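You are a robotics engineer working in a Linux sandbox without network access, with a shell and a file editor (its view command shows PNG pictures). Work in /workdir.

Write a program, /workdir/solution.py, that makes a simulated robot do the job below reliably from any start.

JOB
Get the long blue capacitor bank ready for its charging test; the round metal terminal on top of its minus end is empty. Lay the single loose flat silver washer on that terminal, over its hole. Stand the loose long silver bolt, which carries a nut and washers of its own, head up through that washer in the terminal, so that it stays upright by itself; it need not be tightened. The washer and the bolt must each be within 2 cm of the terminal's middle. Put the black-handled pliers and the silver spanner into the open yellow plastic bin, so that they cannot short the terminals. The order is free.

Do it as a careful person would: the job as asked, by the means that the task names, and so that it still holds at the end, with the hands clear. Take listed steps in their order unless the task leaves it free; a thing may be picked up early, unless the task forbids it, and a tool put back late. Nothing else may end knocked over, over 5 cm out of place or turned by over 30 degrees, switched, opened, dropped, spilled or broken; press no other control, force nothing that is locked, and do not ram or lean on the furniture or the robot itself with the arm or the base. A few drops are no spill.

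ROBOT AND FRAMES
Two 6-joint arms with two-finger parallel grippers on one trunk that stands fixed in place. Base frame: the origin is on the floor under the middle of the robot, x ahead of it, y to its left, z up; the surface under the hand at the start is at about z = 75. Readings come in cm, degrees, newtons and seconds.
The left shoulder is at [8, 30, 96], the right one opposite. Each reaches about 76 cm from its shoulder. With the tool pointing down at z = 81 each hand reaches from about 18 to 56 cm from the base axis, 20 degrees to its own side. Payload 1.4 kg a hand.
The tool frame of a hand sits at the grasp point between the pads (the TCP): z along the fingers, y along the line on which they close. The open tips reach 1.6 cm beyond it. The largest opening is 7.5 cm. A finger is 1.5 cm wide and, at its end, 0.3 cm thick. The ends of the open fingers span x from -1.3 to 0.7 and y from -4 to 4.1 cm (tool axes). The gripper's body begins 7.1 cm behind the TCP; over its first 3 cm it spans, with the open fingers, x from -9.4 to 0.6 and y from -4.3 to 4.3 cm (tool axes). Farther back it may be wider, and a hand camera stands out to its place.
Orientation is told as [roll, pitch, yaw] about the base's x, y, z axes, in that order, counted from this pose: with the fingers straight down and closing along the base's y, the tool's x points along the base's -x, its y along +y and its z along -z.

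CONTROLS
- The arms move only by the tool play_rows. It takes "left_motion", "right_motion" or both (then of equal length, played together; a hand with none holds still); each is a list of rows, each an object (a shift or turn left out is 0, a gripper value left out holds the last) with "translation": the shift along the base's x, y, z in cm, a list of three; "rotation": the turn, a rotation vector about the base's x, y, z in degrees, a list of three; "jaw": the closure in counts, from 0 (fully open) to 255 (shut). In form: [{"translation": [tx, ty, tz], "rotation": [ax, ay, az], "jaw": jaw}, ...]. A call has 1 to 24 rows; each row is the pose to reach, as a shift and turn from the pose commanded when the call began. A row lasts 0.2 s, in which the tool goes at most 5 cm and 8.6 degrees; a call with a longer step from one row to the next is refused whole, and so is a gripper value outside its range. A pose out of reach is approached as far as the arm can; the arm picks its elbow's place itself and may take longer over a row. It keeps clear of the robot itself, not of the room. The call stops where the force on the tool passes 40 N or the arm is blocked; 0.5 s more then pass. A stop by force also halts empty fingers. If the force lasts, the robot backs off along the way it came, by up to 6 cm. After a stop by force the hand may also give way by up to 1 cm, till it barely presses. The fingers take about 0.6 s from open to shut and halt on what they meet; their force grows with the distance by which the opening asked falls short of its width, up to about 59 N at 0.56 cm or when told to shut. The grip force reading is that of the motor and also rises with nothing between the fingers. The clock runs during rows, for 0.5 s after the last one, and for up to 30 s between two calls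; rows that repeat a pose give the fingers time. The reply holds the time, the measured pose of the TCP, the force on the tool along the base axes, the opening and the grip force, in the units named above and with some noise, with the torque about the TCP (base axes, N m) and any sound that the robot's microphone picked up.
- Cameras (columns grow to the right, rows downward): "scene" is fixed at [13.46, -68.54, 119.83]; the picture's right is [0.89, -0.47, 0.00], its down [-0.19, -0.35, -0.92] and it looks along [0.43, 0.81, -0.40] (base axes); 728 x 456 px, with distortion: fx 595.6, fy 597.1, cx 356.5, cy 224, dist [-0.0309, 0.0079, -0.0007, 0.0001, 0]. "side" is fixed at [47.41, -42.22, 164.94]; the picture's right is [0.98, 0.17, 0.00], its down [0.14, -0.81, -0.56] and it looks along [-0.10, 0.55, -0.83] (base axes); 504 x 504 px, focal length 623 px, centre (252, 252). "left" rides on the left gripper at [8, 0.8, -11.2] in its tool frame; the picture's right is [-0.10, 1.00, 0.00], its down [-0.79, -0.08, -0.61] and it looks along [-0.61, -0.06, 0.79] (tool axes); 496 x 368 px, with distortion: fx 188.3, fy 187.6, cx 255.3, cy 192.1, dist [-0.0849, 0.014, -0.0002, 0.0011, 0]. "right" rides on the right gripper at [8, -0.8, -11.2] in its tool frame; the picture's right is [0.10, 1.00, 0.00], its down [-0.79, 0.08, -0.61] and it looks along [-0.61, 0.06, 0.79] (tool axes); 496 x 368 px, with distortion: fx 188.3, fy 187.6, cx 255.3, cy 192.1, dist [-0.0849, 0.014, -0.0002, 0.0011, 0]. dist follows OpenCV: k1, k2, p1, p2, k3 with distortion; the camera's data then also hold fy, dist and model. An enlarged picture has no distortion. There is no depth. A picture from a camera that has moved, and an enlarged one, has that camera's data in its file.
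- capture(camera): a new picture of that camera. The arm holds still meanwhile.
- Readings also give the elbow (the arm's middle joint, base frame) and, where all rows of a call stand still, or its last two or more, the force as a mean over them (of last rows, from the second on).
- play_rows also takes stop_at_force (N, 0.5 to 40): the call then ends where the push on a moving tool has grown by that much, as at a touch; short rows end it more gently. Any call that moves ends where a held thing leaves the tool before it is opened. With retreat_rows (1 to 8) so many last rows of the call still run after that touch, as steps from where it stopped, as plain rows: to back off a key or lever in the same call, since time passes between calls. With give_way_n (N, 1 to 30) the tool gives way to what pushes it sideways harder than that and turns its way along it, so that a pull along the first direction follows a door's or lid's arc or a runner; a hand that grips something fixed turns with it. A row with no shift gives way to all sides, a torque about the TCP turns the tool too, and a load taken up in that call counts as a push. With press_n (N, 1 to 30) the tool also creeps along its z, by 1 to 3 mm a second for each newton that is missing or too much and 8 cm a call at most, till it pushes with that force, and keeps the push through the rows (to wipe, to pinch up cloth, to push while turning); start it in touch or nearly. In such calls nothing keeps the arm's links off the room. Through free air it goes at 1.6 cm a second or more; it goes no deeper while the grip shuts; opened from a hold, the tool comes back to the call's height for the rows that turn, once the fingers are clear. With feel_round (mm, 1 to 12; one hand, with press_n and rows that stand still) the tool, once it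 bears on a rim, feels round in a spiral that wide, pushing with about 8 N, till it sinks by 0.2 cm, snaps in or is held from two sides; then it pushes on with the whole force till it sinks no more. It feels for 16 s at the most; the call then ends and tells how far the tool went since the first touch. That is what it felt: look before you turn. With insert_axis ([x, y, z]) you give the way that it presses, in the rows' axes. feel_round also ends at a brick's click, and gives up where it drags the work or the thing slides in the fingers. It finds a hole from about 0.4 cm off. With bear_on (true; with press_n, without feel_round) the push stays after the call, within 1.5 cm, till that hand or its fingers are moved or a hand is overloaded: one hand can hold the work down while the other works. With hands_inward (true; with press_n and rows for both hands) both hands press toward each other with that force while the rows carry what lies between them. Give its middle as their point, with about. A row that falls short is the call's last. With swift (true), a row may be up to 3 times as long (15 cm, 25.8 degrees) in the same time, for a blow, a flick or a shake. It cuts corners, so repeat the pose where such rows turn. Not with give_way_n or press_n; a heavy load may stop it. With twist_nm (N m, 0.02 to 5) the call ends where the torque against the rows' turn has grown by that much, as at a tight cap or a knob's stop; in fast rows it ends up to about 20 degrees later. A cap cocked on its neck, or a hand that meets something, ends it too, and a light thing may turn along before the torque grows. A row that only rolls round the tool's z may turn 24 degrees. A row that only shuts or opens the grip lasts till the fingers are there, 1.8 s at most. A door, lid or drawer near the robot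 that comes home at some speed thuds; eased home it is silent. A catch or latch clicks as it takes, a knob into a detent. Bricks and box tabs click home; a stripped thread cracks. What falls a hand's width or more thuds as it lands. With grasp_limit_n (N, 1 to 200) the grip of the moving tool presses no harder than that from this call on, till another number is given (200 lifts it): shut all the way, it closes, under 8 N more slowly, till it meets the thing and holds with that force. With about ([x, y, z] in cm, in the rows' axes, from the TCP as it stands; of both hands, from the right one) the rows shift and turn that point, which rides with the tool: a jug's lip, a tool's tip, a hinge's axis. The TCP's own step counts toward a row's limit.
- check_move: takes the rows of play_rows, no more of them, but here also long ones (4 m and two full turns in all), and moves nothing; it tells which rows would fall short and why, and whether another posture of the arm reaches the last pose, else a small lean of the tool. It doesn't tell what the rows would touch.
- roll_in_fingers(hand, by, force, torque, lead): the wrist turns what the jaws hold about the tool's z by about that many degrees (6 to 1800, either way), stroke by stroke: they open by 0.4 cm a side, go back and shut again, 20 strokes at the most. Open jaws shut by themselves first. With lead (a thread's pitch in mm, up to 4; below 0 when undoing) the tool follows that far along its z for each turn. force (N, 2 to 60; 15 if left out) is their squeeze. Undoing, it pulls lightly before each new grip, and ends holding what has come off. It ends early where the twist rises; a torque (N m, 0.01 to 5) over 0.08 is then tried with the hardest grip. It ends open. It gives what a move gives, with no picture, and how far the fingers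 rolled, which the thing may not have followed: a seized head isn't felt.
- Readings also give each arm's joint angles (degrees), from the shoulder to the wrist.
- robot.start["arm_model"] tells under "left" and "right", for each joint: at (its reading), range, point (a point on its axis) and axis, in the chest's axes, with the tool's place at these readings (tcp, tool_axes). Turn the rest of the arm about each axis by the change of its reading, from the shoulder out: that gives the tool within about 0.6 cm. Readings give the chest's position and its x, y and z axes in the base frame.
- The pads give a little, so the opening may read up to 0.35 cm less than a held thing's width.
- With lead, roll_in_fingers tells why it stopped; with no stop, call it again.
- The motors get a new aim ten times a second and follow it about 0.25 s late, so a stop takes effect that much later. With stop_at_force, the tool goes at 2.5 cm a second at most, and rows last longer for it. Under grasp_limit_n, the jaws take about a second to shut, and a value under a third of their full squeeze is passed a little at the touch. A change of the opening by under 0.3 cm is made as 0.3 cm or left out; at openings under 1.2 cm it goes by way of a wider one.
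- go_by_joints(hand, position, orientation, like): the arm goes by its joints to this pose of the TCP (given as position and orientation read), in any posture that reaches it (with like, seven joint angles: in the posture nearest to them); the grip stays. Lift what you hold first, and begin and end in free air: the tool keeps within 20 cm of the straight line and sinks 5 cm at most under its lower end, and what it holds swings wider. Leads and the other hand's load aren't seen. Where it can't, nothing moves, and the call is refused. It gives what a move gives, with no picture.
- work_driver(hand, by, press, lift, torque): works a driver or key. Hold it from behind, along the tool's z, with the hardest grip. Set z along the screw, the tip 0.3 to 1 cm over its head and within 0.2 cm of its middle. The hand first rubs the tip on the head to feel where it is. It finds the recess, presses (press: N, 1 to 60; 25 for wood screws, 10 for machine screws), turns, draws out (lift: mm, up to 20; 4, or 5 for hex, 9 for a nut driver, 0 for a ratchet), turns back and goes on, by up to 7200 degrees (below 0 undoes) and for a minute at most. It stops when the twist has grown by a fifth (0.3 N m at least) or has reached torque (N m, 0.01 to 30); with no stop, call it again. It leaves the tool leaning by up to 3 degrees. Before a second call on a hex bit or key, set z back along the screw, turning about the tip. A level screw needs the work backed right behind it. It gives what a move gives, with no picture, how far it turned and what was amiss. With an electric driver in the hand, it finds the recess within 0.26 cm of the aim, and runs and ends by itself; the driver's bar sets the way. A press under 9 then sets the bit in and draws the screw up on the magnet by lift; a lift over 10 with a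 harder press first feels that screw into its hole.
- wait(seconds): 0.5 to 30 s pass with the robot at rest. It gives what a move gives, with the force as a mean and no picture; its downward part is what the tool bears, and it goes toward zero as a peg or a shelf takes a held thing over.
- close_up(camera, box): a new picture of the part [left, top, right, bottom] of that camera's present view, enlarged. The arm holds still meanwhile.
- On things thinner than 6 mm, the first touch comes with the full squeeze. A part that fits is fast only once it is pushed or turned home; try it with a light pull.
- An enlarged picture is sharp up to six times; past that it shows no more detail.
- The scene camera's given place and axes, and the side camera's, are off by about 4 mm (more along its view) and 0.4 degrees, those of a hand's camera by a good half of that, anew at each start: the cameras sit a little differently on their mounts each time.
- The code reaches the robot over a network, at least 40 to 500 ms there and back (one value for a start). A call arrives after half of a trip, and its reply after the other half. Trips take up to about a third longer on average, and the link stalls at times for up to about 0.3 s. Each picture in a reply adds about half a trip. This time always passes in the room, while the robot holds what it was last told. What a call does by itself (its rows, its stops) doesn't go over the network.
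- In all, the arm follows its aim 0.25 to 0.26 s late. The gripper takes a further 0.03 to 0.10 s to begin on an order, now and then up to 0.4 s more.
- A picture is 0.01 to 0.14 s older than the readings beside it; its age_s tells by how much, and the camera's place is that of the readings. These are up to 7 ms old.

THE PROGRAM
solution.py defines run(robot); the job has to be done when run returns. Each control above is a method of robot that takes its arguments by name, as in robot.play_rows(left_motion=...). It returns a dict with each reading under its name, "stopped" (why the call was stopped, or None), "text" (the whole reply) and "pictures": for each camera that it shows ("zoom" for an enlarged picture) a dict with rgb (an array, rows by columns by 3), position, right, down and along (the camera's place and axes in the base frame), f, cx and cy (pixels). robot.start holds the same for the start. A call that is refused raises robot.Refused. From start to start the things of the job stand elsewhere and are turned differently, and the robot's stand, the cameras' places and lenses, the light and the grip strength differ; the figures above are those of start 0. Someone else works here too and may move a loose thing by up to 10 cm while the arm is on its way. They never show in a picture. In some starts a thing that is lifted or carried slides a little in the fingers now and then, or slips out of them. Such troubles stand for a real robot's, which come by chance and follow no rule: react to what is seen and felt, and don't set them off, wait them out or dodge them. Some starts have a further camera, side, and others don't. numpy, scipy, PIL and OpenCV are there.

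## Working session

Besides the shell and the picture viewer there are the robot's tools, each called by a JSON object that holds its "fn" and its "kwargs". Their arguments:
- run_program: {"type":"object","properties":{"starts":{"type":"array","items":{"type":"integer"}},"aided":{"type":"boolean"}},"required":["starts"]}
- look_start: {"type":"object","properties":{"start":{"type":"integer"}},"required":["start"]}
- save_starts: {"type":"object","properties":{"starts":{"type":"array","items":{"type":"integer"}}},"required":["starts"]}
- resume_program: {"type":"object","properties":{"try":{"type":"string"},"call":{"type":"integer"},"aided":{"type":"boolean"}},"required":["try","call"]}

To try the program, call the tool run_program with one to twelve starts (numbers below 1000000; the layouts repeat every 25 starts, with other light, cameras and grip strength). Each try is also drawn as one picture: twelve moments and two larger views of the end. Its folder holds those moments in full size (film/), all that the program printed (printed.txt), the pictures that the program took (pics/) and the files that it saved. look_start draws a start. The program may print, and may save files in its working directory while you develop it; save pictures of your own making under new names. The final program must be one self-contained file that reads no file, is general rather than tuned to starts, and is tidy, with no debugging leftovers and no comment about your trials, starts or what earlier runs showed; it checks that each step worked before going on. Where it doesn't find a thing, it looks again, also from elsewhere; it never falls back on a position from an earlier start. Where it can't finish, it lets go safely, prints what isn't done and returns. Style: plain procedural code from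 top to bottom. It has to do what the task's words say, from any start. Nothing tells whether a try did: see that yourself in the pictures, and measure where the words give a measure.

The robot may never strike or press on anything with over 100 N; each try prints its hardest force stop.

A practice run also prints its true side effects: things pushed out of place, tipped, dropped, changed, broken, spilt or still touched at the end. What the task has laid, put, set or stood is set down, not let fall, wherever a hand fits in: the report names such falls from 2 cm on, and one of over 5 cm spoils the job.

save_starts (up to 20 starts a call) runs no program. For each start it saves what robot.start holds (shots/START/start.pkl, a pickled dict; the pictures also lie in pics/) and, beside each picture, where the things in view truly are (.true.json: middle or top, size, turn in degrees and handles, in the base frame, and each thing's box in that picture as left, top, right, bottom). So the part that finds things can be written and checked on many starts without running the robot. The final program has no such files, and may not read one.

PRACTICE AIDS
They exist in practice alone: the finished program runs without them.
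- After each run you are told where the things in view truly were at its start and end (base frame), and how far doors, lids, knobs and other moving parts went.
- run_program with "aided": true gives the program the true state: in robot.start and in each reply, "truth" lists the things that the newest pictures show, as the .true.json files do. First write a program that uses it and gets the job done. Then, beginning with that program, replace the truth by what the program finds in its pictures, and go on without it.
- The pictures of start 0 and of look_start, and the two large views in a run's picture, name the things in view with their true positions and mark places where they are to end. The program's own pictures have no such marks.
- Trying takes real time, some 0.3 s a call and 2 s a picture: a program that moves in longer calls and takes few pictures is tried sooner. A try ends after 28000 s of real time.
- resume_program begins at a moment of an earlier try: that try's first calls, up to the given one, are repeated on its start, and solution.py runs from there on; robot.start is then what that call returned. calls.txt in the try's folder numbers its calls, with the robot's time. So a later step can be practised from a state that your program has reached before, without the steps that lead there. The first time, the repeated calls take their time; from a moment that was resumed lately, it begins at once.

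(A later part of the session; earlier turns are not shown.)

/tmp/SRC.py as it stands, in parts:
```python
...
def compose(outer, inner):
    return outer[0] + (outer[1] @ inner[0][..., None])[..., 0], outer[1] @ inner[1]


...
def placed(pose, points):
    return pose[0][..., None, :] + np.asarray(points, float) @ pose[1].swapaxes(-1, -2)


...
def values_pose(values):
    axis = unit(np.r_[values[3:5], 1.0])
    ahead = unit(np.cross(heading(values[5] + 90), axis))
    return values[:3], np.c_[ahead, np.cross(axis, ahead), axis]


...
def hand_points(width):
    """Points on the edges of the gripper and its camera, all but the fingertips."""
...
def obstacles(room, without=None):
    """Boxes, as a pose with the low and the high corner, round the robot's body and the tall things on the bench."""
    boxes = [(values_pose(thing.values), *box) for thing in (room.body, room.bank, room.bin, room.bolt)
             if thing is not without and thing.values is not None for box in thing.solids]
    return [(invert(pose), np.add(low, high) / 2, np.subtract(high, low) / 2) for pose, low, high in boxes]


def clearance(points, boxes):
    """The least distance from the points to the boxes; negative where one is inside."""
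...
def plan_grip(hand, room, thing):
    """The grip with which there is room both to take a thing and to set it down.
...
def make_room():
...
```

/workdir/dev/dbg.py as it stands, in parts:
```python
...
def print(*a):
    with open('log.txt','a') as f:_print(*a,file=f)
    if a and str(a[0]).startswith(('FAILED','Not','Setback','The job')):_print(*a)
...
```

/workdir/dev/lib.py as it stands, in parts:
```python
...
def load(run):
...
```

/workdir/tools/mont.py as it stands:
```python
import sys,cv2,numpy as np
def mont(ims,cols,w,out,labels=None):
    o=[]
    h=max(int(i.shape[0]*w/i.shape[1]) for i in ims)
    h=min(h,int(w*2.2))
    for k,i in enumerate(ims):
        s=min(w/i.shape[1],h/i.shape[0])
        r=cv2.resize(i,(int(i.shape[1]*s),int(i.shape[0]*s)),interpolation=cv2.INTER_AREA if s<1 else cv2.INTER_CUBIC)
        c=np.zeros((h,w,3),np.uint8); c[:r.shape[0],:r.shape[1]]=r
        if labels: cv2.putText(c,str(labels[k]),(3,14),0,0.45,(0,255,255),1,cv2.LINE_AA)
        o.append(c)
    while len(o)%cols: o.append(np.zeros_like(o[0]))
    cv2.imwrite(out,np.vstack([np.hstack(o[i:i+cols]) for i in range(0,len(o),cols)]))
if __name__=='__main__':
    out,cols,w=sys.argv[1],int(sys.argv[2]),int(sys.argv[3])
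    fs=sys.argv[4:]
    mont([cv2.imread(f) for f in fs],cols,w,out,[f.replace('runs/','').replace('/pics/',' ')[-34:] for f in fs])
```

View /workdir/pics/m.png

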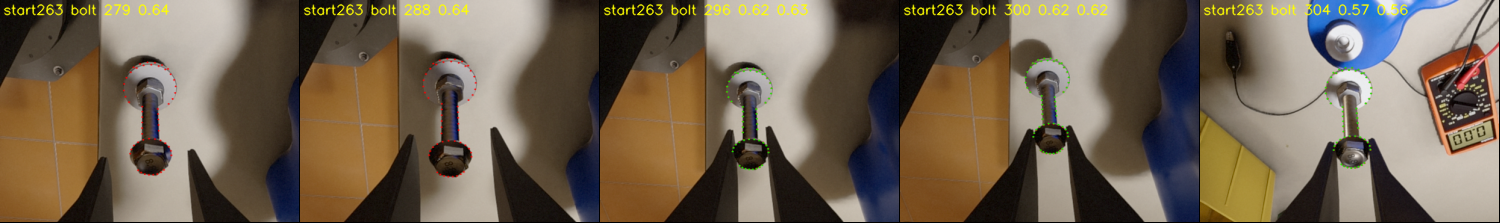

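```bash
cd /workdir && cat > dev/p9.py <<'EOF'
exec(open('/workdir/dev/lib.py').read())
hands,st,_=pickle.load(open('/workdir/runs/083_start264/washer.pkl','rb'))
hand=hands[0]
_ch=choose;OUT=[]
def choose(c,r):
    o=_ch(c,r);OUT.append(o);return o
for dx,dy in((-5,5),(-5,0),(-5,-5),(0,5),(0,0),(0,-5),(5,5),(5,0),(5,-5)):
    line=[]
    for gh in(5.1,4.2,3.6):
        room=make_room();d=np.array([dx,dy,0,0,0,0,0.])
        room.bank.values=np.array([43.5,29.9,75,0,0,278,0])+d;room.bin.values=np.array([53,-17,75,0,0,180,0])+d
        room.terminal.values=np.array([45.87,13.35,89.3,0,0,0,0])+d;room.bolt.values=np.array([34,20,75,0,0,0,0])+d
        room.bolt.grip_height=gh
        try:g=plan_grip(hand,room,room.bolt)[0]
        except NoWay:g=None
        v,t=OUT[-1];gap=clearance(placed(compose(values_pose(room.bolt.values),g),hand_points(3.2)),obstacles(room,room.bolt)) if g else -9
        line.append('yaw %4.0f p %2.0f rest %4.0f t %.1f gap %.1f'%(v[1],v[2],v[8],t,gap))
    print((dx,dy),' | '.join(line))
EOF
python dev/p9.py
```

```text
(-5, 5) yaw  -77 p 10 rest   69 t 1.8 gap 2.8 | yaw  -78 p 10 rest   70 t 1.8 gap 2.9 | yaw  -78 p 10 rest   70 t 1.8 gap 2.8
(-5, 0) yaw  -77 p 10 rest   62 t 1.8 gap 2.8 | yaw  -78 p 10 rest   62 t 1.8 gap 2.9 | yaw  -78 p 10 rest   62 t 1.8 gap 2.8
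(-5, -5) yaw  -78 p 10 rest   55 t 1.8 gap 3.0 | yaw  -79 p 10 rest   58 t 1.8 gap 3.0 | yaw  -79 p 10 rest   58 t 1.8 gap 3.0
(0, 5) yaw  -77 p 10 rest   70 t 1.8 gap 2.8 | yaw  -77 p 10 rest   73 t 1.8 gap 2.8 | yaw  -78 p 10 rest   72 t 1.8 gap 2.8
(0, 0) yaw  -76 p 11 rest   60 t 1.8 gap 2.8 | yaw  -78 p 10 rest   66 t 1.8 gap 2.9 | yaw  -78 p 10 rest   66 t 1.8 gap 2.8
(0, -5) yaw  -75 p 14 rest   53 t 1.9 gap 2.8 | yaw  -76 p 13 rest   56 t 1.8 gap 2.7 | yaw  -78 p 12 rest   60 t 1.8 gap 2.9
(5, 5) yaw  -73 p 16 rest   66 t 2.0 gap 2.7 | yaw  -76 p 14 rest   70 t 2.0 gap 2.8 | yaw  -76 p 14 rest   70 t 1.9 gap 2.7
(5, 0) yaw    8 p 19 rest  -19 t 1.9 gap 2.0 | yaw  -74 p 17 rest   63 t 2.0 gap 2.6 | yaw  -75 p 16 rest   64 t 2.0 gap 2.7
(5, -5) yaw    0 p 22 rest  -13 t 2.0 gap 2.3 | yaw  -71 p 21 rest   57 t 2.0 gap 2.6 | yaw  -73 p 20 rest   60 t 2.0 gap 2.6
```

```bash
cd /workdir && wc -l src/*.py && cat src/h_room.py && cat fin.sh mk.sh
```

```text
  114 src/a_head.py
  236 src/b_arm.py
  183 src/c_cam.py
   89 src/d_fit.py
  111 src/e_things.py
   93 src/f_find.py
  139 src/g_plan.py
   77 src/h_room.py
  161 src/i_see.py
  341 src/j_steps.py
   11 src/z_run.py
 1555 total
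# ---------------------------------------------------------------- what is known of the things

def make_thing(name, outline, hull, **known):
    """A thing's description, in its own frame.

    hull, solids: points round it, and boxes of it that the hand must keep out of.
    clear: the share of its outline that shows when it is truly there.
    twist, lean: how unsure its heading is, and its slopes on the bench and on the terminal.
    symmetry, grip_height, behind: the steps of yaw in which it can be taken, and where the fingertips go.
    opening, width: the fingers before the grip, and what they read in it.
    grips, rests: the ranges that choose() may use for grip_pose() and rest_pose().
    slant: how far from lengthwise it may lie on its target. stroke: how far it is turned there at a time.
    """
    low, high = hull.min(0), hull.max(0)
    usual = dict(middle=(low + high) / 2, height=-low[2], radius=np.linalg.norm(high - low) / 2 + 1.0,
                 values=None, grip=None, taken_from=None, twist=0, lean=(0, 0), headings=[0], symmetry=1,
                 behind=0.0, flat=True, tolerance=(0.06, 0.12), slant=90, stroke=0)
    return SimpleNamespace(name=name, outline=outline, hull=hull, **(usual | known))


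def block_points(back, front, half_width, low, high):
    return np.vstack([rectangle(back, front, half_width, z) for z in (low, high)])


def fixed(value=0):
    return value, value, value, 1


def make_room():
    any_yaw = (-210, 210, 0, 9999)
    upright_in_middle = [fixed(), fixed(), fixed(), any_yaw, fixed(), fixed()]
    room = SimpleNamespace(views=[], clear_spot=SimpleNamespace(values=None, floor=0.0))
    room.body = SimpleNamespace(values=np.zeros(7), solids=[
        ((0, -45, 0), (18.5, 45, 84)), ((0, -38, 84), (17, -22, 102)), ((0, 22, 84), (17, 38, 102))])
    room.bank = SimpleNamespace(values=None, solids=[
        ((-18.7, -3.1, 0), (18.7, 3.1, 13.4)), ((-18.3, -1.5, 0), (-15.3, 1.5, 19))])
    room.bin = make_thing(
        "bin", bin_outline, block_points(-11.5, 11.5, 7.2, 0, 12.3), clear=0.3, twist=3, floor=0.3,
        solids=[((-11.6, -7.3, 0), (-10.1, 7.3, 12.3)), ((11.1, -7.3, 0), (11.6, 7.3, 6.9)),
                ((-11.6, 6.8, 0), (11.6, 7.3, 12.3)), ((-11.6, -7.3, 0), (11.6, -6.8, 12.3)),
                ((11.1, 5.9, 0), (11.6, 7.3, 12.3)), ((11.1, -7.3, 0), (11.6, -5.9, 12.3))])
    room.terminal = make_thing(
        "terminal", terminal_outline, block_points(-1.1, 1.1, 1.1, -0.8, 0), clear=0.4, floor=0.0)
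    room.spanner = make_thing(
        "spanner", spanner_outline, block_points(-8.7, 8.7, 1.5, -0.4, 0.4),
        clear=0.32, twist=6, headings=range(0, 360, 4), target=room.bin, slant=25,
        symmetry=180, grip_height=0.05, tolerance=(0.2, 0.2), opening=3.2, width=(0.8, 1.8),
        grips=[(-4, 4, 0, 3), any_yaw, (0, 38, 8, 30), (-8, 8, 0, 6), (-10, 10, 0, 10)],
        rests=[(-2, 2, 0, 5), (-4.5, 4.5, 3.5, 3), (0, 1, 0, 0.5), any_yaw, (-9, 9, 0, 5), (-14, 14, 0, 20)])
    room.pliers = make_thing(
        "pliers", pliers_outline,
        np.vstack([block_points(-11.5, -4, 3.2, -0.6, 0.6), block_points(-4, 5, 1.3, -0.5, 0.5)]),
        clear=0.32, twist=6, headings=range(0, 360, 4), target=room.bin, slant=25,
        symmetry=180, grip_height=-0.15, tolerance=(0.2, 0.2), opening=4.0, width=(1.8, 3.2),
        grips=[fixed(-1.6), any_yaw, (0, 38, 8, 30), (-8, 8, 0, 8), (-14, 14, 0, 14)],
        rests=[(-2, 2, 0, 5), (-2.5, 2.5, -1.5, 3), (0, 1.6, 0, 1.5), any_yaw, (-12, 12, 0, 9), (-8, 8, 0, 8)])
    room.washer = make_thing(
        "washer", washer_outline, block_points(-1.2, 1.2, 1.2, -WASHER_HEIGHT, 0),
        clear=0.36, lean=(0, 0.12), target=room.terminal,
        grip_height=0.2, opening=3.3, width=(2.1, 2.6),
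        grips=[fixed(), any_yaw, (10, 38, 10, 15), fixed(), fixed()], rests=upright_in_middle)
    room.bolt = make_thing(
        "bolt", bolt_outline, block_points(-1.35, 1.35, 1.35, 0, 6.8), solids=[((-1.35, -1.35, 0), (1.35, 1.35, 6.8))],
        clear=0.38, lean=(0.03, 0.03), target=room.terminal, stroke=60, turned=0,
        grip_height=5.1, behind=0.4, flat=False, opening=3.2, width=(1.3, 2.1),
        grips=[fixed(), any_yaw, (10, 35, 10, 15), fixed(), fixed()], rests=upright_in_middle)
    spot = [(2, 8, 5.5, 2), (-3, 2, 0, 2), fixed()]
    stand_up = ([fixed(-2.3), fixed(), (38, 45, 45, 5), fixed(), fixed()], [*spot, any_yaw, fixed(-95.2), fixed()])
    lay_anew = ([(-0.6, 2.65, -0.6, 1.5), any_yaw, (0, 45, 20, 30), (-8, 8, 0, 8), (-14, 14, 0, 14)],
                [*spot, (-180, 180, 15, 60), fixed(), fixed()])
    room.fallen_bolt = make_thing(
        "fallen bolt", fallen_bolt_outline, block_points(-3.4, 3.4, 1.36, -1.12, 1.6),
        clear=0.28, twist=12, headings=range(0, 360, 6), target=room.clear_spot, moves=[stand_up, lay_anew],
        symmetry=180, grip_height=-0.3, tolerance=(0.15, 0.2), opening=4.0, width=(0.4, 2.9))
    return room


#!/bin/bash
cd /workdir; cat src/[a-z]_*.py > solution.py; python -c "import solution"; wc -l solution.py; md5sum solution.py
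#!/bin/bash
cd /workdir; cat src/[a-y]_*.py dev/dbg.py dev/h.py dev/$1.py > solution.py
```

```bash
cd /workdir && cat src/j_steps.py src/z_run.py
```

```text
# ---------------------------------------------------------------- taking and letting go

def check_grip(hand, thing):
    """Makes sure that a thing is in the fingers, and measures how it sits there."""
    come_to_rest(hand)
    if not thing.width[0] < opening(hand) < thing.width[1]:
        raise Slipped(f"the {thing.name} missed the fingers or slipped out")
    tool = tool_pose(hand)
    thing.values = pose_values(compose(tool, invert(thing.grip)), thing.values[6])
    view = look(hand, middle_of(thing, thing.values), 1.2 * thing.radius)
    fits = [fit_outline([view], thing.outline, thing.values, spread(thing, slack * thing.radius, tilt))
            for slack, tilt in ((0.06, 0.04), (0.15, 0.12))]
    values, share = fits[int(fits[1][1] > fits[0][1] + 0.04)]
    if share < 0.65 * thing.clear:
        raise Slipped(f"the {thing.name} shifted in the fingers")
    if thing.outline is fallen_bolt_outline:                # seen end-on, it shows no more than its heading
        values[:5] = thing.values[:5]
    thing.values, thing.grip = values, compose(invert(values_pose(values)), tool)


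def grasp(hand, room, thing):
    """Shuts the fingers on a thing that has been found. Flat things are taken with the tips pressed down."""
    thing.grip, skew = plan_grip(hand, room, thing)
    set_jaw(hand, thing.opening)
    travel(hand, raised(hand, compose(values_pose(thing.values), thing.grip), 5))
    for slack, rise, tries in ((0.4, 1.8, 2), (0.15, 0, 6), (0.1, 0, 6)):
        follow(hand, thing, slack)
        pose = compose(values_pose(thing.values), thing.grip)
        settle(hand, lifted(pose, rise), tries=tries, tolerance=thing.tolerance)
    if thing.flat:
        pose = lifted(pose, -thing.height - thing.grip_height - 0.1)
        move(hand, pose, step=0.15)
    set_jaw(hand, thing.width[1] + 0.2, 5)
    if thing.flat:
        bear_down(hand, 7)
    set_jaw(hand, 0, 5)
    set_jaw(hand, 0)
    thing.taken_at, thing.taken_from = pose, thing.values.copy()
    thing.values[5] += 0.7 * skew
    thing.grip = compose(invert(values_pose(thing.values)), tool_pose(hand))
    check_grip(hand, thing)


def lift(hand, thing):
    hand.load = thing
    move(hand, *climb(hand, thing.taken_at, thing.taken_at[0][2] + 3)[1:], step=0.7)
    check_grip(hand, thing)


def carry(hand, pose):
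    """Takes a load to a pose, no higher than it must go to pass over the bank."""
    travel(hand, pose, BENCH + TERMINAL[2] + 5.5 + hand.load.height + hand.load.grip_height, step=2.5)


def hover(hand, room, thing, rise):
    """Holds a thing above its target, and a little beyond it, so that the camera sees both."""
    position, rotation = plan_rest(hand, room, thing)
    beyond = 1.5 * heading(bearing(-rotation[:, 0]))
    carry(hand, raised(hand, (position + beyond, rotation), rise))
    check_grip(hand, thing)


def set_down(hand, thing, pose, gap, press):
    """Sets the held thing down from a gap above."""
    settle(hand, lifted(pose, gap), invert(thing.grip)[0])
    move(hand, lifted(pose, -press), step=0.2)


def let_go(hand):
    """Opens the fingers a little and takes the hand straight up."""
    set_jaw(hand, min(opening(hand) + 1.6, FULL_OPENING))
    hand.load = None
    pose = tool_pose(hand)
    path = climb(hand, pose, max(CRUISE, pose[0][2] + 3))
    move(hand, *path[1:3], step=1.0)
    move(hand, *path[3:])


def put_back(hand, thing):
    """Sets the held thing down as it was found, however it now sits in the fingers."""
    place = values_pose(thing.taken_from)
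    if np.linalg.norm(tool_pose(hand)[0] - thing.taken_at[0]) > 5:
        carry(hand, raised(hand, compose(place, thing.grip), 3))
    for rise in (1.0, 0.0, -0.35):
        with suppress(Slipped):
            check_grip(hand, thing)
        settle(hand, lifted(compose(place, thing.grip), rise), invert(thing.grip)[0], tries=2)
    thing.values = thing.taken_from


def withdraw(hand):
    """After a failure: puts back what the hand still holds, and gets the hand out of the way."""
    thing = hand.load
    if thing and opening(hand) > 0.4:
        with suppress(Failed):
            put_back(hand, thing)
    elif thing:
        below = compose(tool_pose(hand), invert(thing.grip))[0][:2]
        thing.values = np.r_[below, BENCH + thing.height, 0, 0, thing.values[5:]]
    for action in (let_go, park):
        with suppress(Failed):
            action(hand)


# ---------------------------------------------------------------- the steps of the job

def in_bin(room, tool):
    x, y, z = placed(invert(values_pose(room.bin.values)), [middle_of(tool, tool.values)])[0]
    return abs(x) < 8 and abs(y) < 6.5 and z < 5


def check_bin(hand, room, tool):
    """Measures the bin from a corner, past the held tool. From above, a shift along its length would not show."""
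    box, rotation = room.bin, plan_rest(hand, room, tool)[1]
    carry(hand, raised(hand, (box.values[:3] + [-12, 14 * hand.side, 0], rotation), 23))
    view = look(hand, middle_of(box, box.values), box.radius + 6)
    places = [box.values + np.r_[shift * heading(box.values[5]), 0, 0, 0, 0] for shift in range(-9, 10, 3)]
    values, share = max((fit_thing([view], box, place, 0.8) for place in places), key=lambda fit: fit[1])
    if share < box.clear:
        raise Failed("the bin cannot be seen in the expected place")
    box.values = values


def stow(hand, room, tool):
    find(hand, room, tool)
    if in_bin(room, tool):
        return
    grasp(hand, room, tool)
    lift(hand, tool)
    room.clear_spot.values = np.r_[middle_of(tool, tool.taken_from)[:2], BENCH, 0, 0, 0, 0]
    check_bin(hand, room, tool)
    hover(hand, room, tool, 15)
    follow(hand, room.bin, 0.4)
    pose = plan_rest(hand, room, tool)
    path = climb(hand, pose, pose[0][2] + 14)[::-1]
    settle(hand, path[0], tolerance=(0.25, 0.5), tries=2)
    move(hand, *path[1:], lifted(pose, -0.3), step=1.0)
    tool.values = pose_values(compose(tool_pose(hand), invert(tool.grip)), tool.values[6])
    tool.values[2:5] = room.bin.values[2] + room.bin.floor + tool.height, 0, 0
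    let_go(hand)
    travel(hand, vantage(hand, room, outline_ends(tool, tool.values)))
    follow(hand, tool, 0.5, 0.6)
    if not in_bin(room, tool):
        raise Failed(f"the {tool.name} is not in the bin")


def off_terminal(room, thing):
    """How far a thing's foot is from the mouth of the terminal's hole: sideways and upward."""
    offset = thing.values[:3] - thing.height * UP - room.terminal.values[:3]
    return np.hypot(*offset[:2]), offset[2]


def pad_overlap(washer):
    """How far the held washer could slide before the pads would lose its rim."""
    x, _, z = invert(washer.grip)[0] - TIP
    return min(0.25 - x, x + 0.9, -z)


def take_washer(hand, room, washer):
    """Grips the washer anew till it sits well between the pads, and lifts it."""
    for least in (0.17, 0.15, 0.13, 0.1, 0.05):
        grasp(hand, room, washer)
        if pad_overlap(washer) > least:
            lift(hand, washer)
            return
    raise Failed("the washer does not sit well between the pads")


def centre_washer(hand, room, washer):
    """Shuts the fingers lightly round both the laid washer and the terminal, in two directions at right angles."""
    def pinch(values, swing):
        yaw = values[0] + swing
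        return by_tip(washer.values[:3] - 0.7 * UP - 0.5 * swung(yaw)[..., 0], attitude(yaw, values[1]))

    def cost(values):
        return sum(tightness(hand, pinch(values, swing), hand_points(wide), obstacles(room)) for swing in swings)

    swings, wide = (45, -45), 5.0
    values, tight = choose(cost, [(-120, 120, 0, 9999), (5, 38, 8, 15)])
    if tight > 10:
        raise NoWay("there is no room to centre the washer")
    set_jaw(hand, wide)
    for swing in swings:
        above = raised(hand, pinch(values, swing), 5)
        travel(hand, above, above[0][2])
        for slack, rise in ((0.4, 1.5), (0.15, 0)):
            follow(hand, washer, slack)
            settle(hand, lifted(pinch(values, swing), rise), tolerance=(0.15, 0.15), tries=3)
        set_jaw(hand, washer.width[0] - 0.1, 5)
        set_jaw(hand, wide)
        move(hand, lifted(pinch(values, swing), 1.5), above, step=1.0)
    move(hand, raised(hand, pinch(values, 0), 5))


def lay_washer(hand, room, washer):
    find(hand, room, washer)
    if off_terminal(room, washer)[0] > 1:
        take_washer(hand, room, washer)
        hover(hand, room, washer, 2.4)
        follow(hand, room.terminal, 0.4)
        pose = plan_rest(hand, room, washer)
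        set_down(hand, washer, pose, 0.6, 0.3)
        washer.values[:3] = compose(tool_pose(hand), invert(washer.grip))[0]
        find_hole(hand, room)
        hand.load = None
        set_jaw(hand, washer.opening + 0.6)
        move(hand, lifted(pose, 1.5), step=0.7)
    centre_washer(hand, room, washer)
    if find_hole(hand, room) > 0.3:
        raise Failed("the washer is not over the hole")


def stroke(hand, bolt, pose, centre):
    """Presses lightly on the held bolt and turns it clockwise."""
    pressed = [lifted(turned(pose, centre, -angle), -0.5) for angle in range(0, bolt.stroke + 1, 15)]
    move(hand, *pressed, turned(pose, centre, -bolt.stroke), step=2.0)


def thread_holds(hand, bolt):
    """Turns the held bolt where it stands. A light pull then tells whether its thread has caught."""
    hand.load = None
    stroke(hand, bolt, tool_pose(hand), bolt.values[:3])
    before = tool_pose(hand)
    move(hand, raised(hand, before, 1.8), step=1.1)
    if tool_pose(hand)[0][2] - before[0][2] > 0.5:
        hand.load = bolt
        return False
    move(hand, before, step=1.1)
    check_grip(hand, bolt)
    return True


def start_thread(hand, room, bolt, aside):
    """Sets the held bolt through the washer, with its aim put aside by so much, and tells whether it has caught."""
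    hover(hand, room, bolt, 2.4)
    if find_hole(hand, room) > 0.35:
        raise Failed("the washer has moved off the hole")
    position, rotation = plan_rest(hand, room, bolt)
    pose = position + rotation[:, :2] @ aside, rotation
    set_down(hand, bolt, pose, WASHER_HEIGHT + 0.3, 0.1)
    check_grip(hand, bolt)
    if off_terminal(room, bolt)[0] < 0.45 and np.hypot(*bolt.values[3:5]) < 0.08:
        return thread_holds(hand, bolt)
    move(hand, lifted(pose, 1.2), step=0.4)
    return False


def screw_in(hand, bolt):
    """Turns the bolt on by a turn and a half, stroke by stroke."""
    centre = bolt.values[:3]
    pose = turned(tool_pose(hand), centre, bolt.stroke)
    while bolt.turned < 540:
        set_jaw(hand, bolt.opening)
        move(hand, *(turned(pose, centre, -angle) for angle in range(bolt.stroke - 15, -1, -15)), step=2.0)
        settle(hand, pose, tolerance=(0.12, 0.15), tries=3)
        if set_jaw(hand, 0, 25) < bolt.width[0]:
            raise Failed("the bolt's head is not in the fingers")
        stroke(hand, bolt, pose, centre)
        bolt.turned += bolt.stroke


def take_fallen_bolt(hand, room, fallen):
    """Takes it for the best move that there is room for: to stand it, or else to lay it pointing more nearly ahead."""
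    for fallen.grips, fallen.rests in fallen.moves:
        with suppress(NoWay):
            grasp(hand, room, fallen)
            return
    raise NoWay("there is no room to take the fallen bolt")


def raise_bolt(hand, room):
    """Brings the fallen bolt to the spot that the tools have left clear, upright if it can."""
    fallen = room.fallen_bolt
    if room.clear_spot.values is None:
        raise Failed("no clear spot is known for the fallen bolt")
    take_fallen_bolt(hand, room, fallen)
    lift(hand, fallen)
    pose = plan_rest(hand, room, fallen)
    travel(hand, raised(hand, pose, 3), step=2.5)
    set_down(hand, fallen, pose, 1.2, 0.0)
    place = compose(pose, invert(fallen.grip))
    if place[1][2, 2] > 0.5:
        fallen.values = pose_values(place, 0)
    else:
        fallen.values, room.bolt.values = None, pose_values(compose(place, LYING), 0)
    let_go(hand)


def find_upright(hand, room, bolt):
    """Finds the bolt, and stands it up on the bench if it has fallen over."""
    for _ in range(5):
        if find(hand, room, bolt, room.fallen_bolt) is bolt:
            return
        raise_bolt(hand, room)
    raise Failed("the bolt does not stay upright on the bench")


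def stand_bolt(hand, room, bolt):
    find_upright(hand, room, bolt)
    if bolt.taken_from is not None and off_terminal(room, bolt)[0] > 1:
        lay_washer(hand, room, room.washer)
        find(hand, room, bolt)
    grasp(hand, room, bolt)
    if off_terminal(room, bolt)[0] > 1 or not thread_holds(hand, bolt):
        lift(hand, bolt)
        bolt.turned = 0
        asides = [(-0.07, 0), (-0.07, 0), (0.1, 0), (-0.25, 0), (-0.07, 0.2), (-0.07, -0.2)]
        if not any(start_thread(hand, room, bolt, aside) for aside in asides):
            raise Failed("the bolt's thread does not catch")
    screw_in(hand, bolt)
    let_go(hand)
    follow(hand, bolt, 0.3)
    sideways, upward = off_terminal(room, bolt)
    if sideways > 1.2 or upward > 0.8 or np.hypot(*bolt.values[3:5]) > 0.1:
        raise Failed("the bolt does not stand in the terminal")


def persist(step, thing, hands, room):
    """Tries a step till it has worked, with the hand nearer to the target. If that finds no way, the other tries."""
    handovers = 0
    for _ in range(8):
        try:
            if not room.views:
                map_room(hands, room)
            nearer_first = sorted(hands, key=lambda hand: np.linalg.norm(hand.pivots[0] - thing.target.values[:3]))
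            hand = nearer_first[handovers % 2]
            step(hand, room, thing)
            park(hand)
            return True
        except Failed as trouble:
            print(f"Setback with the {thing.name}: {trouble}.")
            for hand in hands:
                withdraw(hand)
            handovers += isinstance(trouble, NoWay)
            if handovers == 4:
                break
            if not isinstance(trouble, Slipped):
                room.views = []
    return False


def run(robot):
    hands, room = [make_hand(robot, name) for name in ("left", "right")], make_room()
    undone = []
    for tool in (room.spanner, room.pliers):
        if not persist(stow, tool, hands, room):
            undone.append(f"the {tool.name} into the bin")
    if not persist(lay_washer, room.washer, hands, room):
        undone += ["the washer onto the terminal", "the bolt into the terminal"]
    elif not persist(stand_bolt, room.bolt, hands, room):
        undone.append("the bolt into the terminal")
    print(f"Not done: {', '.join(undone)}." if undone else "The job is done.")
```

```bash
cd /workdir && cat src/a_head.py src/e_things.py src/g_plan.py
```

```text
"""Washer and bolt onto the bank's empty terminal; pliers and spanner into the bin.

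Lengths are in cm and angles in degrees. A pose is a pair (position, rotation matrix), or a
pair of arrays of them. Poses are true ones, in the base frame, unless they are called "read".
"""
from contextlib import suppress
from types import SimpleNamespace

import cv2
import numpy as np
from scipy.optimize import least_squares
from scipy.spatial.transform import Rotation

UP = np.array([0.0, 0.0, 1.0])
TOOL_DOWN = np.diag([-1.0, 1.0, -1.0])
JOINTS = [0, 1, 3, 4, 5, 6]                                 # the third reading is a dummy
JOINT_LAG = np.array([0.17, 0.6, 0.35, 0.4, 0.3, 0.3])      # how far friction holds a joint back
JOINT_STIFFNESS = np.array([140, 140, 140, 17, 17, 17])     # N cm for each degree
FULL_OPENING = 7.5
TIP = np.array([0.48, 0.0, 1.6])                            # the fingertips' corner toward the camera, tool frame
BENCH = 75.0
CRUISE = 101.0                                              # at this height a hand and its load clear everything
WASHER_HEIGHT = 0.25
TERMINAL = np.array([16.8, 0.0, 14.3])                      # from the middle of the bank's foot


class Failed(Exception):
    """A step could not be done."""


class NoWay(Failed):
    """No pose was found for something; nothing has moved."""


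class Slipped(Failed):
    """A thing is not, or no longer, in the fingers."""


# ---------------------------------------------------------------- geometry

def turn(vector):
    return cv2.Rodrigues(np.radians(np.asarray(vector, float)))[0]


def turn_vector(rotation):
    return Rotation.from_matrix(rotation).as_rotvec(degrees=True)


def stacked(*parts):
    return np.stack(np.broadcast_arrays(*parts), axis=-1).astype(float)


def swung(yaw, pitch=0.0, roll=0.0):
    return Rotation.from_euler("ZYX", stacked(yaw, -pitch, roll), degrees=True).as_matrix()


def attitude(yaw, pitch=0.0, roll=0.0):
    """Tool rotation; with pitch the fingers lean from straight down toward the heading yaw."""
    return swung(yaw, pitch, roll) @ TOOL_DOWN


def heading(yaw):
    return np.array([np.cos(np.radians(yaw)), np.sin(np.radians(yaw)), 0.0])


def bearing(vector):
    return np.degrees(np.arctan2(vector[1], vector[0]))


def unit(vector):
    return vector / np.linalg.norm(vector, axis=-1, keepdims=True)


def nearest_rotation(columns):
    u, _, v = np.linalg.svd(np.array(columns, float).T)
    return u @ v


def compose(outer, inner):
    return outer[0] + (outer[1] @ inner[0][..., None])[..., 0], outer[1] @ inner[1]


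def invert(pose):
    back = pose[1].swapaxes(-1, -2)
    return -(back @ pose[0][..., None])[..., 0], back


def placed(pose, points):
    return pose[0][..., None, :] + np.asarray(points, float) @ pose[1].swapaxes(-1, -2)


def by_tip(point, rotation):
    """The tool pose that has the fingertips at a point."""
    return point - rotation @ TIP, rotation


def lifted(pose, rise):
    return pose[0] + rise * UP, pose[1]


def turned(pose, centre, angle):
    """The pose turned about the plumb line through a centre."""
    rotation = swung(angle)
    return centre + (pose[0] - centre) @ rotation.T, rotation @ pose[1]


def between(start, end, step, swing):
    """Poses from start (left out) to end on a straight line."""
    shift, vector = end[0] - start[0], turn_vector(end[1] @ start[1].T)
    count = int(max(np.linalg.norm(shift) / step, np.linalg.norm(vector) / swing)) + 1
    return [(start[0] + shift * k / count, turn(vector * k / count) @ start[1])
            for k in range(1, count + 1)]


# ---------------------------------------------------------------- things

def fingertip_outline(shift, view):
    lines = [polyline([(0.47, 0.31, 1.45), (0.48, 0.53, 0.2)], 16), polyline([(0.48, 0.12, 1.6), (0.48, 0.23, 1.6)], 6),
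             polyline([(0.2, 0.01, 1.58), (-0.62, 0.01, 1.6), (-1.38, 0.0, 0.7)], 8)]
    lines = [(line + [0, view.opening / 2, 0]) * [1, side, 1] for line in lines for side in (-1, 1)]
    return view.tool[0] + (strokes(*lines) - shift) @ view.tool[1].T


# A thing's place is given by seven values: its origin, the two slopes of its upright axis, its heading
# and its state: by how much the pliers' handles are pressed together, or 1 for a spanner on its back.

def values_pose(values):
    axis = unit(np.r_[values[3:5], 1.0])
    ahead = unit(np.cross(heading(values[5] + 90), axis))
    return values[:3], np.c_[ahead, np.cross(axis, ahead), axis]


def pose_values(pose, state):
    position, rotation = pose
    return np.r_[position, rotation[:2, 2] / rotation[2, 2], bearing(rotation[:, 0]), state]


def mirrored(*lines):
    return [line * [1, side, 1] for line in lines for side in (-1, 1)]


def washer_outline(values, view):
    """The origin is the middle of its top face."""
    top, axis = values[:3], values_pose(values)[1][:, 2]
    rounded, low = top - 0.025 * axis, top - WASHER_HEIGHT * axis
    return strokes(arc(view, top, axis, 1.174, 88, 272), arc(view, rounded, axis, 1.171, -72, 72),
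                   arc(view, low, axis, 1.187, -88, 88), arc(view, top, axis, 0.613, -88, 88),
                   arc(view, rounded, axis, 0.626, 112, 248), arc(view, low, axis, 0.616, 132, 228))


def terminal_outline(values, view):
    """The origin is the mouth of its hole."""
    top, axis = values[:3], values_pose(values)[1][:, 2]
    return strokes(arc(view, top, axis, 1.033, -96, 96), arc(view, top, axis, 1.04, 96, 264),
                   arc(view, top - 0.062 * axis, axis, 1.101, -96, 96),
                   arc(view, top, axis, 0.41, -88, 88), arc(view, top, axis, 0.4, 92, 268))


def hole_outline(mouth, view):
    return strokes(arc(view, mouth, UP, 0.4))


def washer_window(top, view):
    """Where a view shows what lies under the hole of a level washer."""
    masks = [cv2.fillConvexPoly(np.zeros(view.rgb.shape[:2], np.uint8), np.int32(project(view, rim).round()), 1)
             for rim in (arc(view, top - depth * UP, UP, 0.56) for depth in (0, WASHER_HEIGHT))]
    return masks[0] & masks[1]


def bolt_outline(values, view):
    """The origin is its tip. The outline has its big washer, its shank, its flange and its head."""
    tip, axis = values[:3], values_pose(values)[1][:, 2]
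    rims = [(0.92, 1.36, -136, 136), (0.66, 1.36, -48, 48), (6.16, 0.88, -96, 96), (6.7, 0.66, 120, 240)]
    return strokes(*(arc(view, tip + along * axis, axis, *size) for along, *size in rims),
                   *flanks(view, tip + 2.4 * axis, tip + 4.8 * axis, 0.38, 12))


# The bolt's own frame in that of the fallen bolt, which rests on its big washer and its flange.
LYING = np.array([3.44, 0.0, 0.31]), turn([0, -95.2, 0])


def fallen_bolt_outline(values, view):
    """The origin is midway between its big washer and its flange; it heads toward its tip."""
    tip, rotation = compose(values_pose(values), LYING)
    axis = rotation[:, 2]
    rods = [(0.05, 0.55, 0.38, 4), (1.3, 1.85, 0.7, 4), (2.1, 5.8, 0.38, 22), (6.3, 6.75, 0.68, 4)]
    rims = [(0.66, 1.36, -160, 160), (0.92, 1.36, -104, 104), (6.1, 0.88, -96, 96), (6.75, 0.66, -88, 88)]
    sides = [line for start, end, *size in rods for line in flanks(view, tip + start * axis, tip + end * axis, *size)]
    return strokes(*sides, *(arc(view, tip + along * axis, axis, *size) for along, *size in rims))


def ring(x, z, radius, start=-180, end=180):
    return np.array([[x, 0, z] + radius * heading(angle) for angle in range(start, end + 1, 15)])


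PLIERS_HALF = strokes(
    polyline([(4.85, -0.5, 0.22), (4.2, -0.82, 0.22), (3.2, -1.12, 0.23), (1.75, -1.26, 0.38), (0.6, -1.23, 0.44)], 4),
    polyline([(-0.7, 1.2, 0.25), (-1.8, 1.12, 0.35), (-2.85, 1.51, 0.07), (-3.7, 1.9, 0.03), (-5.7, 2.61, 0.08),
              (-7.7, 3.08, 0.08), (-9.2, 3.2, 0), (-10.7, 3.13, -0.08), (-11.37, 2.73, -0.2), (-11.47, 2.12, -0.1),
              (-10.7, 1.82, -0.13), (-9.2, 1.96, 0), (-7.7, 1.85, 0.09), (-5.7, 1.39, 0), (-3.7, 0.78, -0.15),
              (-3.05, 0.6, 0), (-1.25, 0.29, 0.2)], 4), ring(0, 0.5, 1.15, 90, 180), ring(0, 0.5, 0.5, 0, 180))
SPANNER_LINES = strokes(
    *mirrored(polyline([(-6.2, 0.66, 0), (-4.5, 0.58, 0), (0, 0.6, 0), (3, 0.68, 0), (4.7, 0.72, 0), (6, 0.89, 0)], 6)),
    ring(-7.55, 0.37, 1.02), ring(-7.55, 0.37, 0.72), ring(7.42, 0.1, 1.45, 75, 300) + [0, 0.18, 0],
    polyline([(8.3, 1.12, 0.1), (6.98, 0.8, 0.1), (6.85, 0, 0.1), (7.3, -0.56, 0.1), (8.65, -0.18, 0.1)], [5, 3, 3, 5]))
BIN_LINES = strokes(*mirrored(
    polyline([(11.5, 0, 6.9), (11.5, 6, 6.9), (11.5, 6, 12.5), (11.5, 7.2, 12.5), (-11.5, 7.2, 12.5), (-11.5, 0, 12.5)],
             [8, 8, 2, 24, 8]),
    polyline([(11.2, 0, 0), (11.2, 6.9, 0), (-11.2, 6.9, 0), (-11.2, 0, 0)], [4, 12, 4])))


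def pliers_outline(values, view):
    """The origin is their pivot; they head toward their jaws."""
    return placed(values_pose(values), np.concatenate(mirrored(PLIERS_HALF @ turn([0, 0, values[6] / 2]).T)))


def spanner_outline(values, view):
    """The origin is the middle of its shank; it heads toward its open end."""
    face = 1 - 2 * values[6]
    return placed(values_pose(values), SPANNER_LINES * [1, face, face])


def bin_outline(values, view):
    """The origin is the middle of its foot; it heads toward its low front."""
    return placed(values_pose(values), BIN_LINES)
# ---------------------------------------------------------------- room to move

def spaced(*corners):
    """Points along a line through some corners, less than a centimetre apart."""
    return polyline(corners, np.int32(np.linalg.norm(np.diff(corners, axis=0), axis=1) / 0.9) + 1)


def rectangle(back, front, half_width, z):
    return spaced(*[(x, y * half_width, z) for x, y in ((back, -1), (front, -1), (front, 1), (back, 1), (back, -1))])


def hand_points(width):
    """Points on the edges of the gripper and its camera, all but the fingertips."""
    z, back, thick = FINGER[1:].T
    finger = spaced(*stacked(back, width / 2 + thick, z), *stacked(TIP[0], width / 2 + thick, z)[::-1])
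    upright = spaced((-9.4, 4.3, -6.5), (-9.4, 4.3, -9.3), (-9.4, 3.0, -12.4), (-7.3, 3.0, -15.0))
    camera = [spaced((7.2, y, -12.5), (8.7, y, -11.0), (10.2, y, -12.5)) for y in (-1.9, 0.0, 1.9)]
    return np.vstack([*mirrored(finger, upright), rectangle(-9.4, 0.6, 4.3, -6.5), rectangle(-9.4, 0.6, 4.3, -9.3)[::2],
                      spaced((-1.4, 0, -12.7), (8.0, 0, -12.7)), *camera])


def obstacles(room, without=None):
    """Boxes, as a pose with the low and the high corner, round the robot's body and the tall things on the bench."""
    boxes = [(values_pose(thing.values), *box) for thing in (room.body, room.bank, room.bin, room.bolt)
             if thing is not without and thing.values is not None for box in thing.solids]
    return [(invert(pose), np.add(low, high) / 2, np.subtract(high, low) / 2) for pose, low, high in boxes]


def clearance(points, boxes):
    """The least distance from the points to the boxes; negative where one is inside."""
    gaps = []
    for back, middle, half in boxes:
        beyond = np.abs(points @ back[1].T + (back[0] - middle)) - half
        gaps.append(np.sqrt((np.maximum(beyond, 0) ** 2).sum(-1).min(-1)) + np.minimum(beyond.max(-1).min(-1), 0))
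    return np.min(gaps, axis=0)


def tightness(hand, pose, points, boxes):
    """About 1 where the points pass an obstacle by 1 cm or a joint is 4 degrees from its limit; less is better."""
    gaps = stacked(clearance(placed(pose, points), boxes), reach_margin(hand, pose) / 4)
    wrist = (rough_joints(hand, pose)[..., 4:] - hand.zeros[4:]) / [60, 200]
    return np.exp((1 - np.maximum(gaps, -2)) / 0.4).sum(-1) + (wrist ** 2).sum(-1)


def choose(cost, ranges):
    """The values with the least cost, by several random searches side by side, and that cost.

    Each range is: lowest, highest, preferred value, and the departure from it that costs 1.
    """
    random = np.random.default_rng(0)
    low, high, preferred, slack = np.array(ranges, float).T
    count = 4 * np.count_nonzero(high > low)
    trials = random.uniform(low, high, (count, 60, len(low)))
    for spread in np.geomspace(0.25, 0.01, count // 2 + 4):
        costs = cost(np.vstack(trials).T).reshape(count, -1) + (((trials - preferred) / slack) ** 2).sum(2)
        best = trials[np.arange(count), costs.argmin(1)]
        steps = random.normal(size=(count, 16, len(low))) * (random.random((count, 16, len(low))) < 0.5)
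        trials = np.clip(best[:, None] + spread * (high - low) * steps, low, high)
        trials[:, 0] = best
    values = best[costs.min(1).argmin()]
    return values, cost(values[:, None])[0]


def vantage(hand, room, spots, swing=0.0):
    """A pose high up from which the hand's camera has a free view of some spots. It points at the first."""
    def pose(values):
        rotation = attitude(bearing(spot - hand.pivots[0]) + values[0], values[1])
        along = rotation[..., 2]
        return spot + along * (max(CRUISE, spot[2] + 9) - spot[2]) / along[..., 2:], rotation

    def cost(values):
        lens = compose(pose(values), hand.camera)[0]
        hidden = [clearance(np.linspace(point + 0.5 * UP, lens, 40, axis=1)[:, 3:], boxes) < 0.6 for point in spots]
        return tightness(hand, pose(values), hand_points(FULL_OPENING), boxes) + 4 * np.mean(hidden, axis=0)

    spot, boxes = spots[0], obstacles(room)
    values, tight = choose(cost, [(-100, 100, swing, 40), (-15, 50, 0, 30)])
    if tight > 9:
        raise NoWay(f"the {hand.name} hand cannot look there")
    return pose(values)


def grip_pose(thing, values):
    """The tool's pose in a thing's frame, for a shift along the thing, a yaw, a pitch, a roll and a skew."""
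    shift, yaw, pitch, roll, skew = values
    yaw = np.round(yaw / thing.symmetry) * thing.symmetry + skew
    behind = thing.behind * swung(yaw)[..., 0]
    return by_tip(stacked(shift, 0, thing.grip_height) - behind, attitude(yaw, pitch, roll))


def rest_pose(thing, values):
    """A thing's pose on its target, for the place of its middle, the gap under it, a yaw, a pitch and a roll."""
    x, y, gap, yaw, pitch, roll = values
    lengthwise = np.round(yaw / 180) * 180
    rotation = swung(lengthwise + (yaw - lengthwise) * thing.slant / 90, pitch, roll)
    middle = rotation @ thing.middle
    position = stacked(x - middle[..., 0], y - middle[..., 1],
                       thing.target.floor + gap - (rotation[..., 2, :] @ thing.hull.T).min(-1))
    return compose(values_pose(thing.target.values), (position, rotation))


def rest_tightness(hand, room, thing, grip, values):
    """How tight it is where a thing is set down and on the way there, and how far it has left to sink."""
    rest, boxes = rest_pose(thing, values), obstacles(room, thing)
    pose = compose(rest, grip)
    points, load = hand_points(thing.opening), placed(invert(grip), thing.hull)
    points = np.concatenate([np.broadcast_to(points, load.shape[:-2] + points.shape), load], axis=-2)
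    lowest = rest_pose(thing, np.array(thing.rests)[:, 2])
    sink = (placed(rest, [thing.middle]) - placed(lowest, [thing.middle]))[..., 0, 2]
    later = turned(pose, rest[0], -thing.stroke) if thing.stroke else raised(hand, pose, 9)
    return ((sink / 1.3) ** 4 + tightness(hand, pose, points, boxes)
            + 0.3 * sum(tightness(hand, other, points, boxes) for other in (raised(hand, pose, 4), later)))


def plan_grip(hand, room, thing):
    """The grip with which there is room both to take a thing and to set it down.

    Also gives its skew: the fingers turn the thing by that much as they shut.
    """
    def cost(values):
        pose = compose(values_pose(thing.values), grip_pose(thing, values[:5]))
        return (tightness(hand, pose, points, obstacles(room, thing))
                + rest_tightness(hand, room, thing, grip_pose(thing, (*values[:4], 0)), values[5:]))

    points = np.vstack([hand_points(thing.opening), spaced(hand.camera[0], TIP)[:-3]])
    values, tight = choose(cost, thing.grips + thing.rests)
    if tight > 10:
        raise NoWay(f"there is no room to take the {thing.name}")
    return grip_pose(thing, values[:5]), values[4]


def plan_rest(hand, room, thing):
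    """The tool's pose for setting the held thing down."""
    values, tight = choose(lambda values: rest_tightness(hand, room, thing, thing.grip, values), thing.rests)
    if tight > 12:
        raise NoWay(f"there is no room to set the {thing.name} down")
    return compose(rest_pose(thing, values), thing.grip)
```

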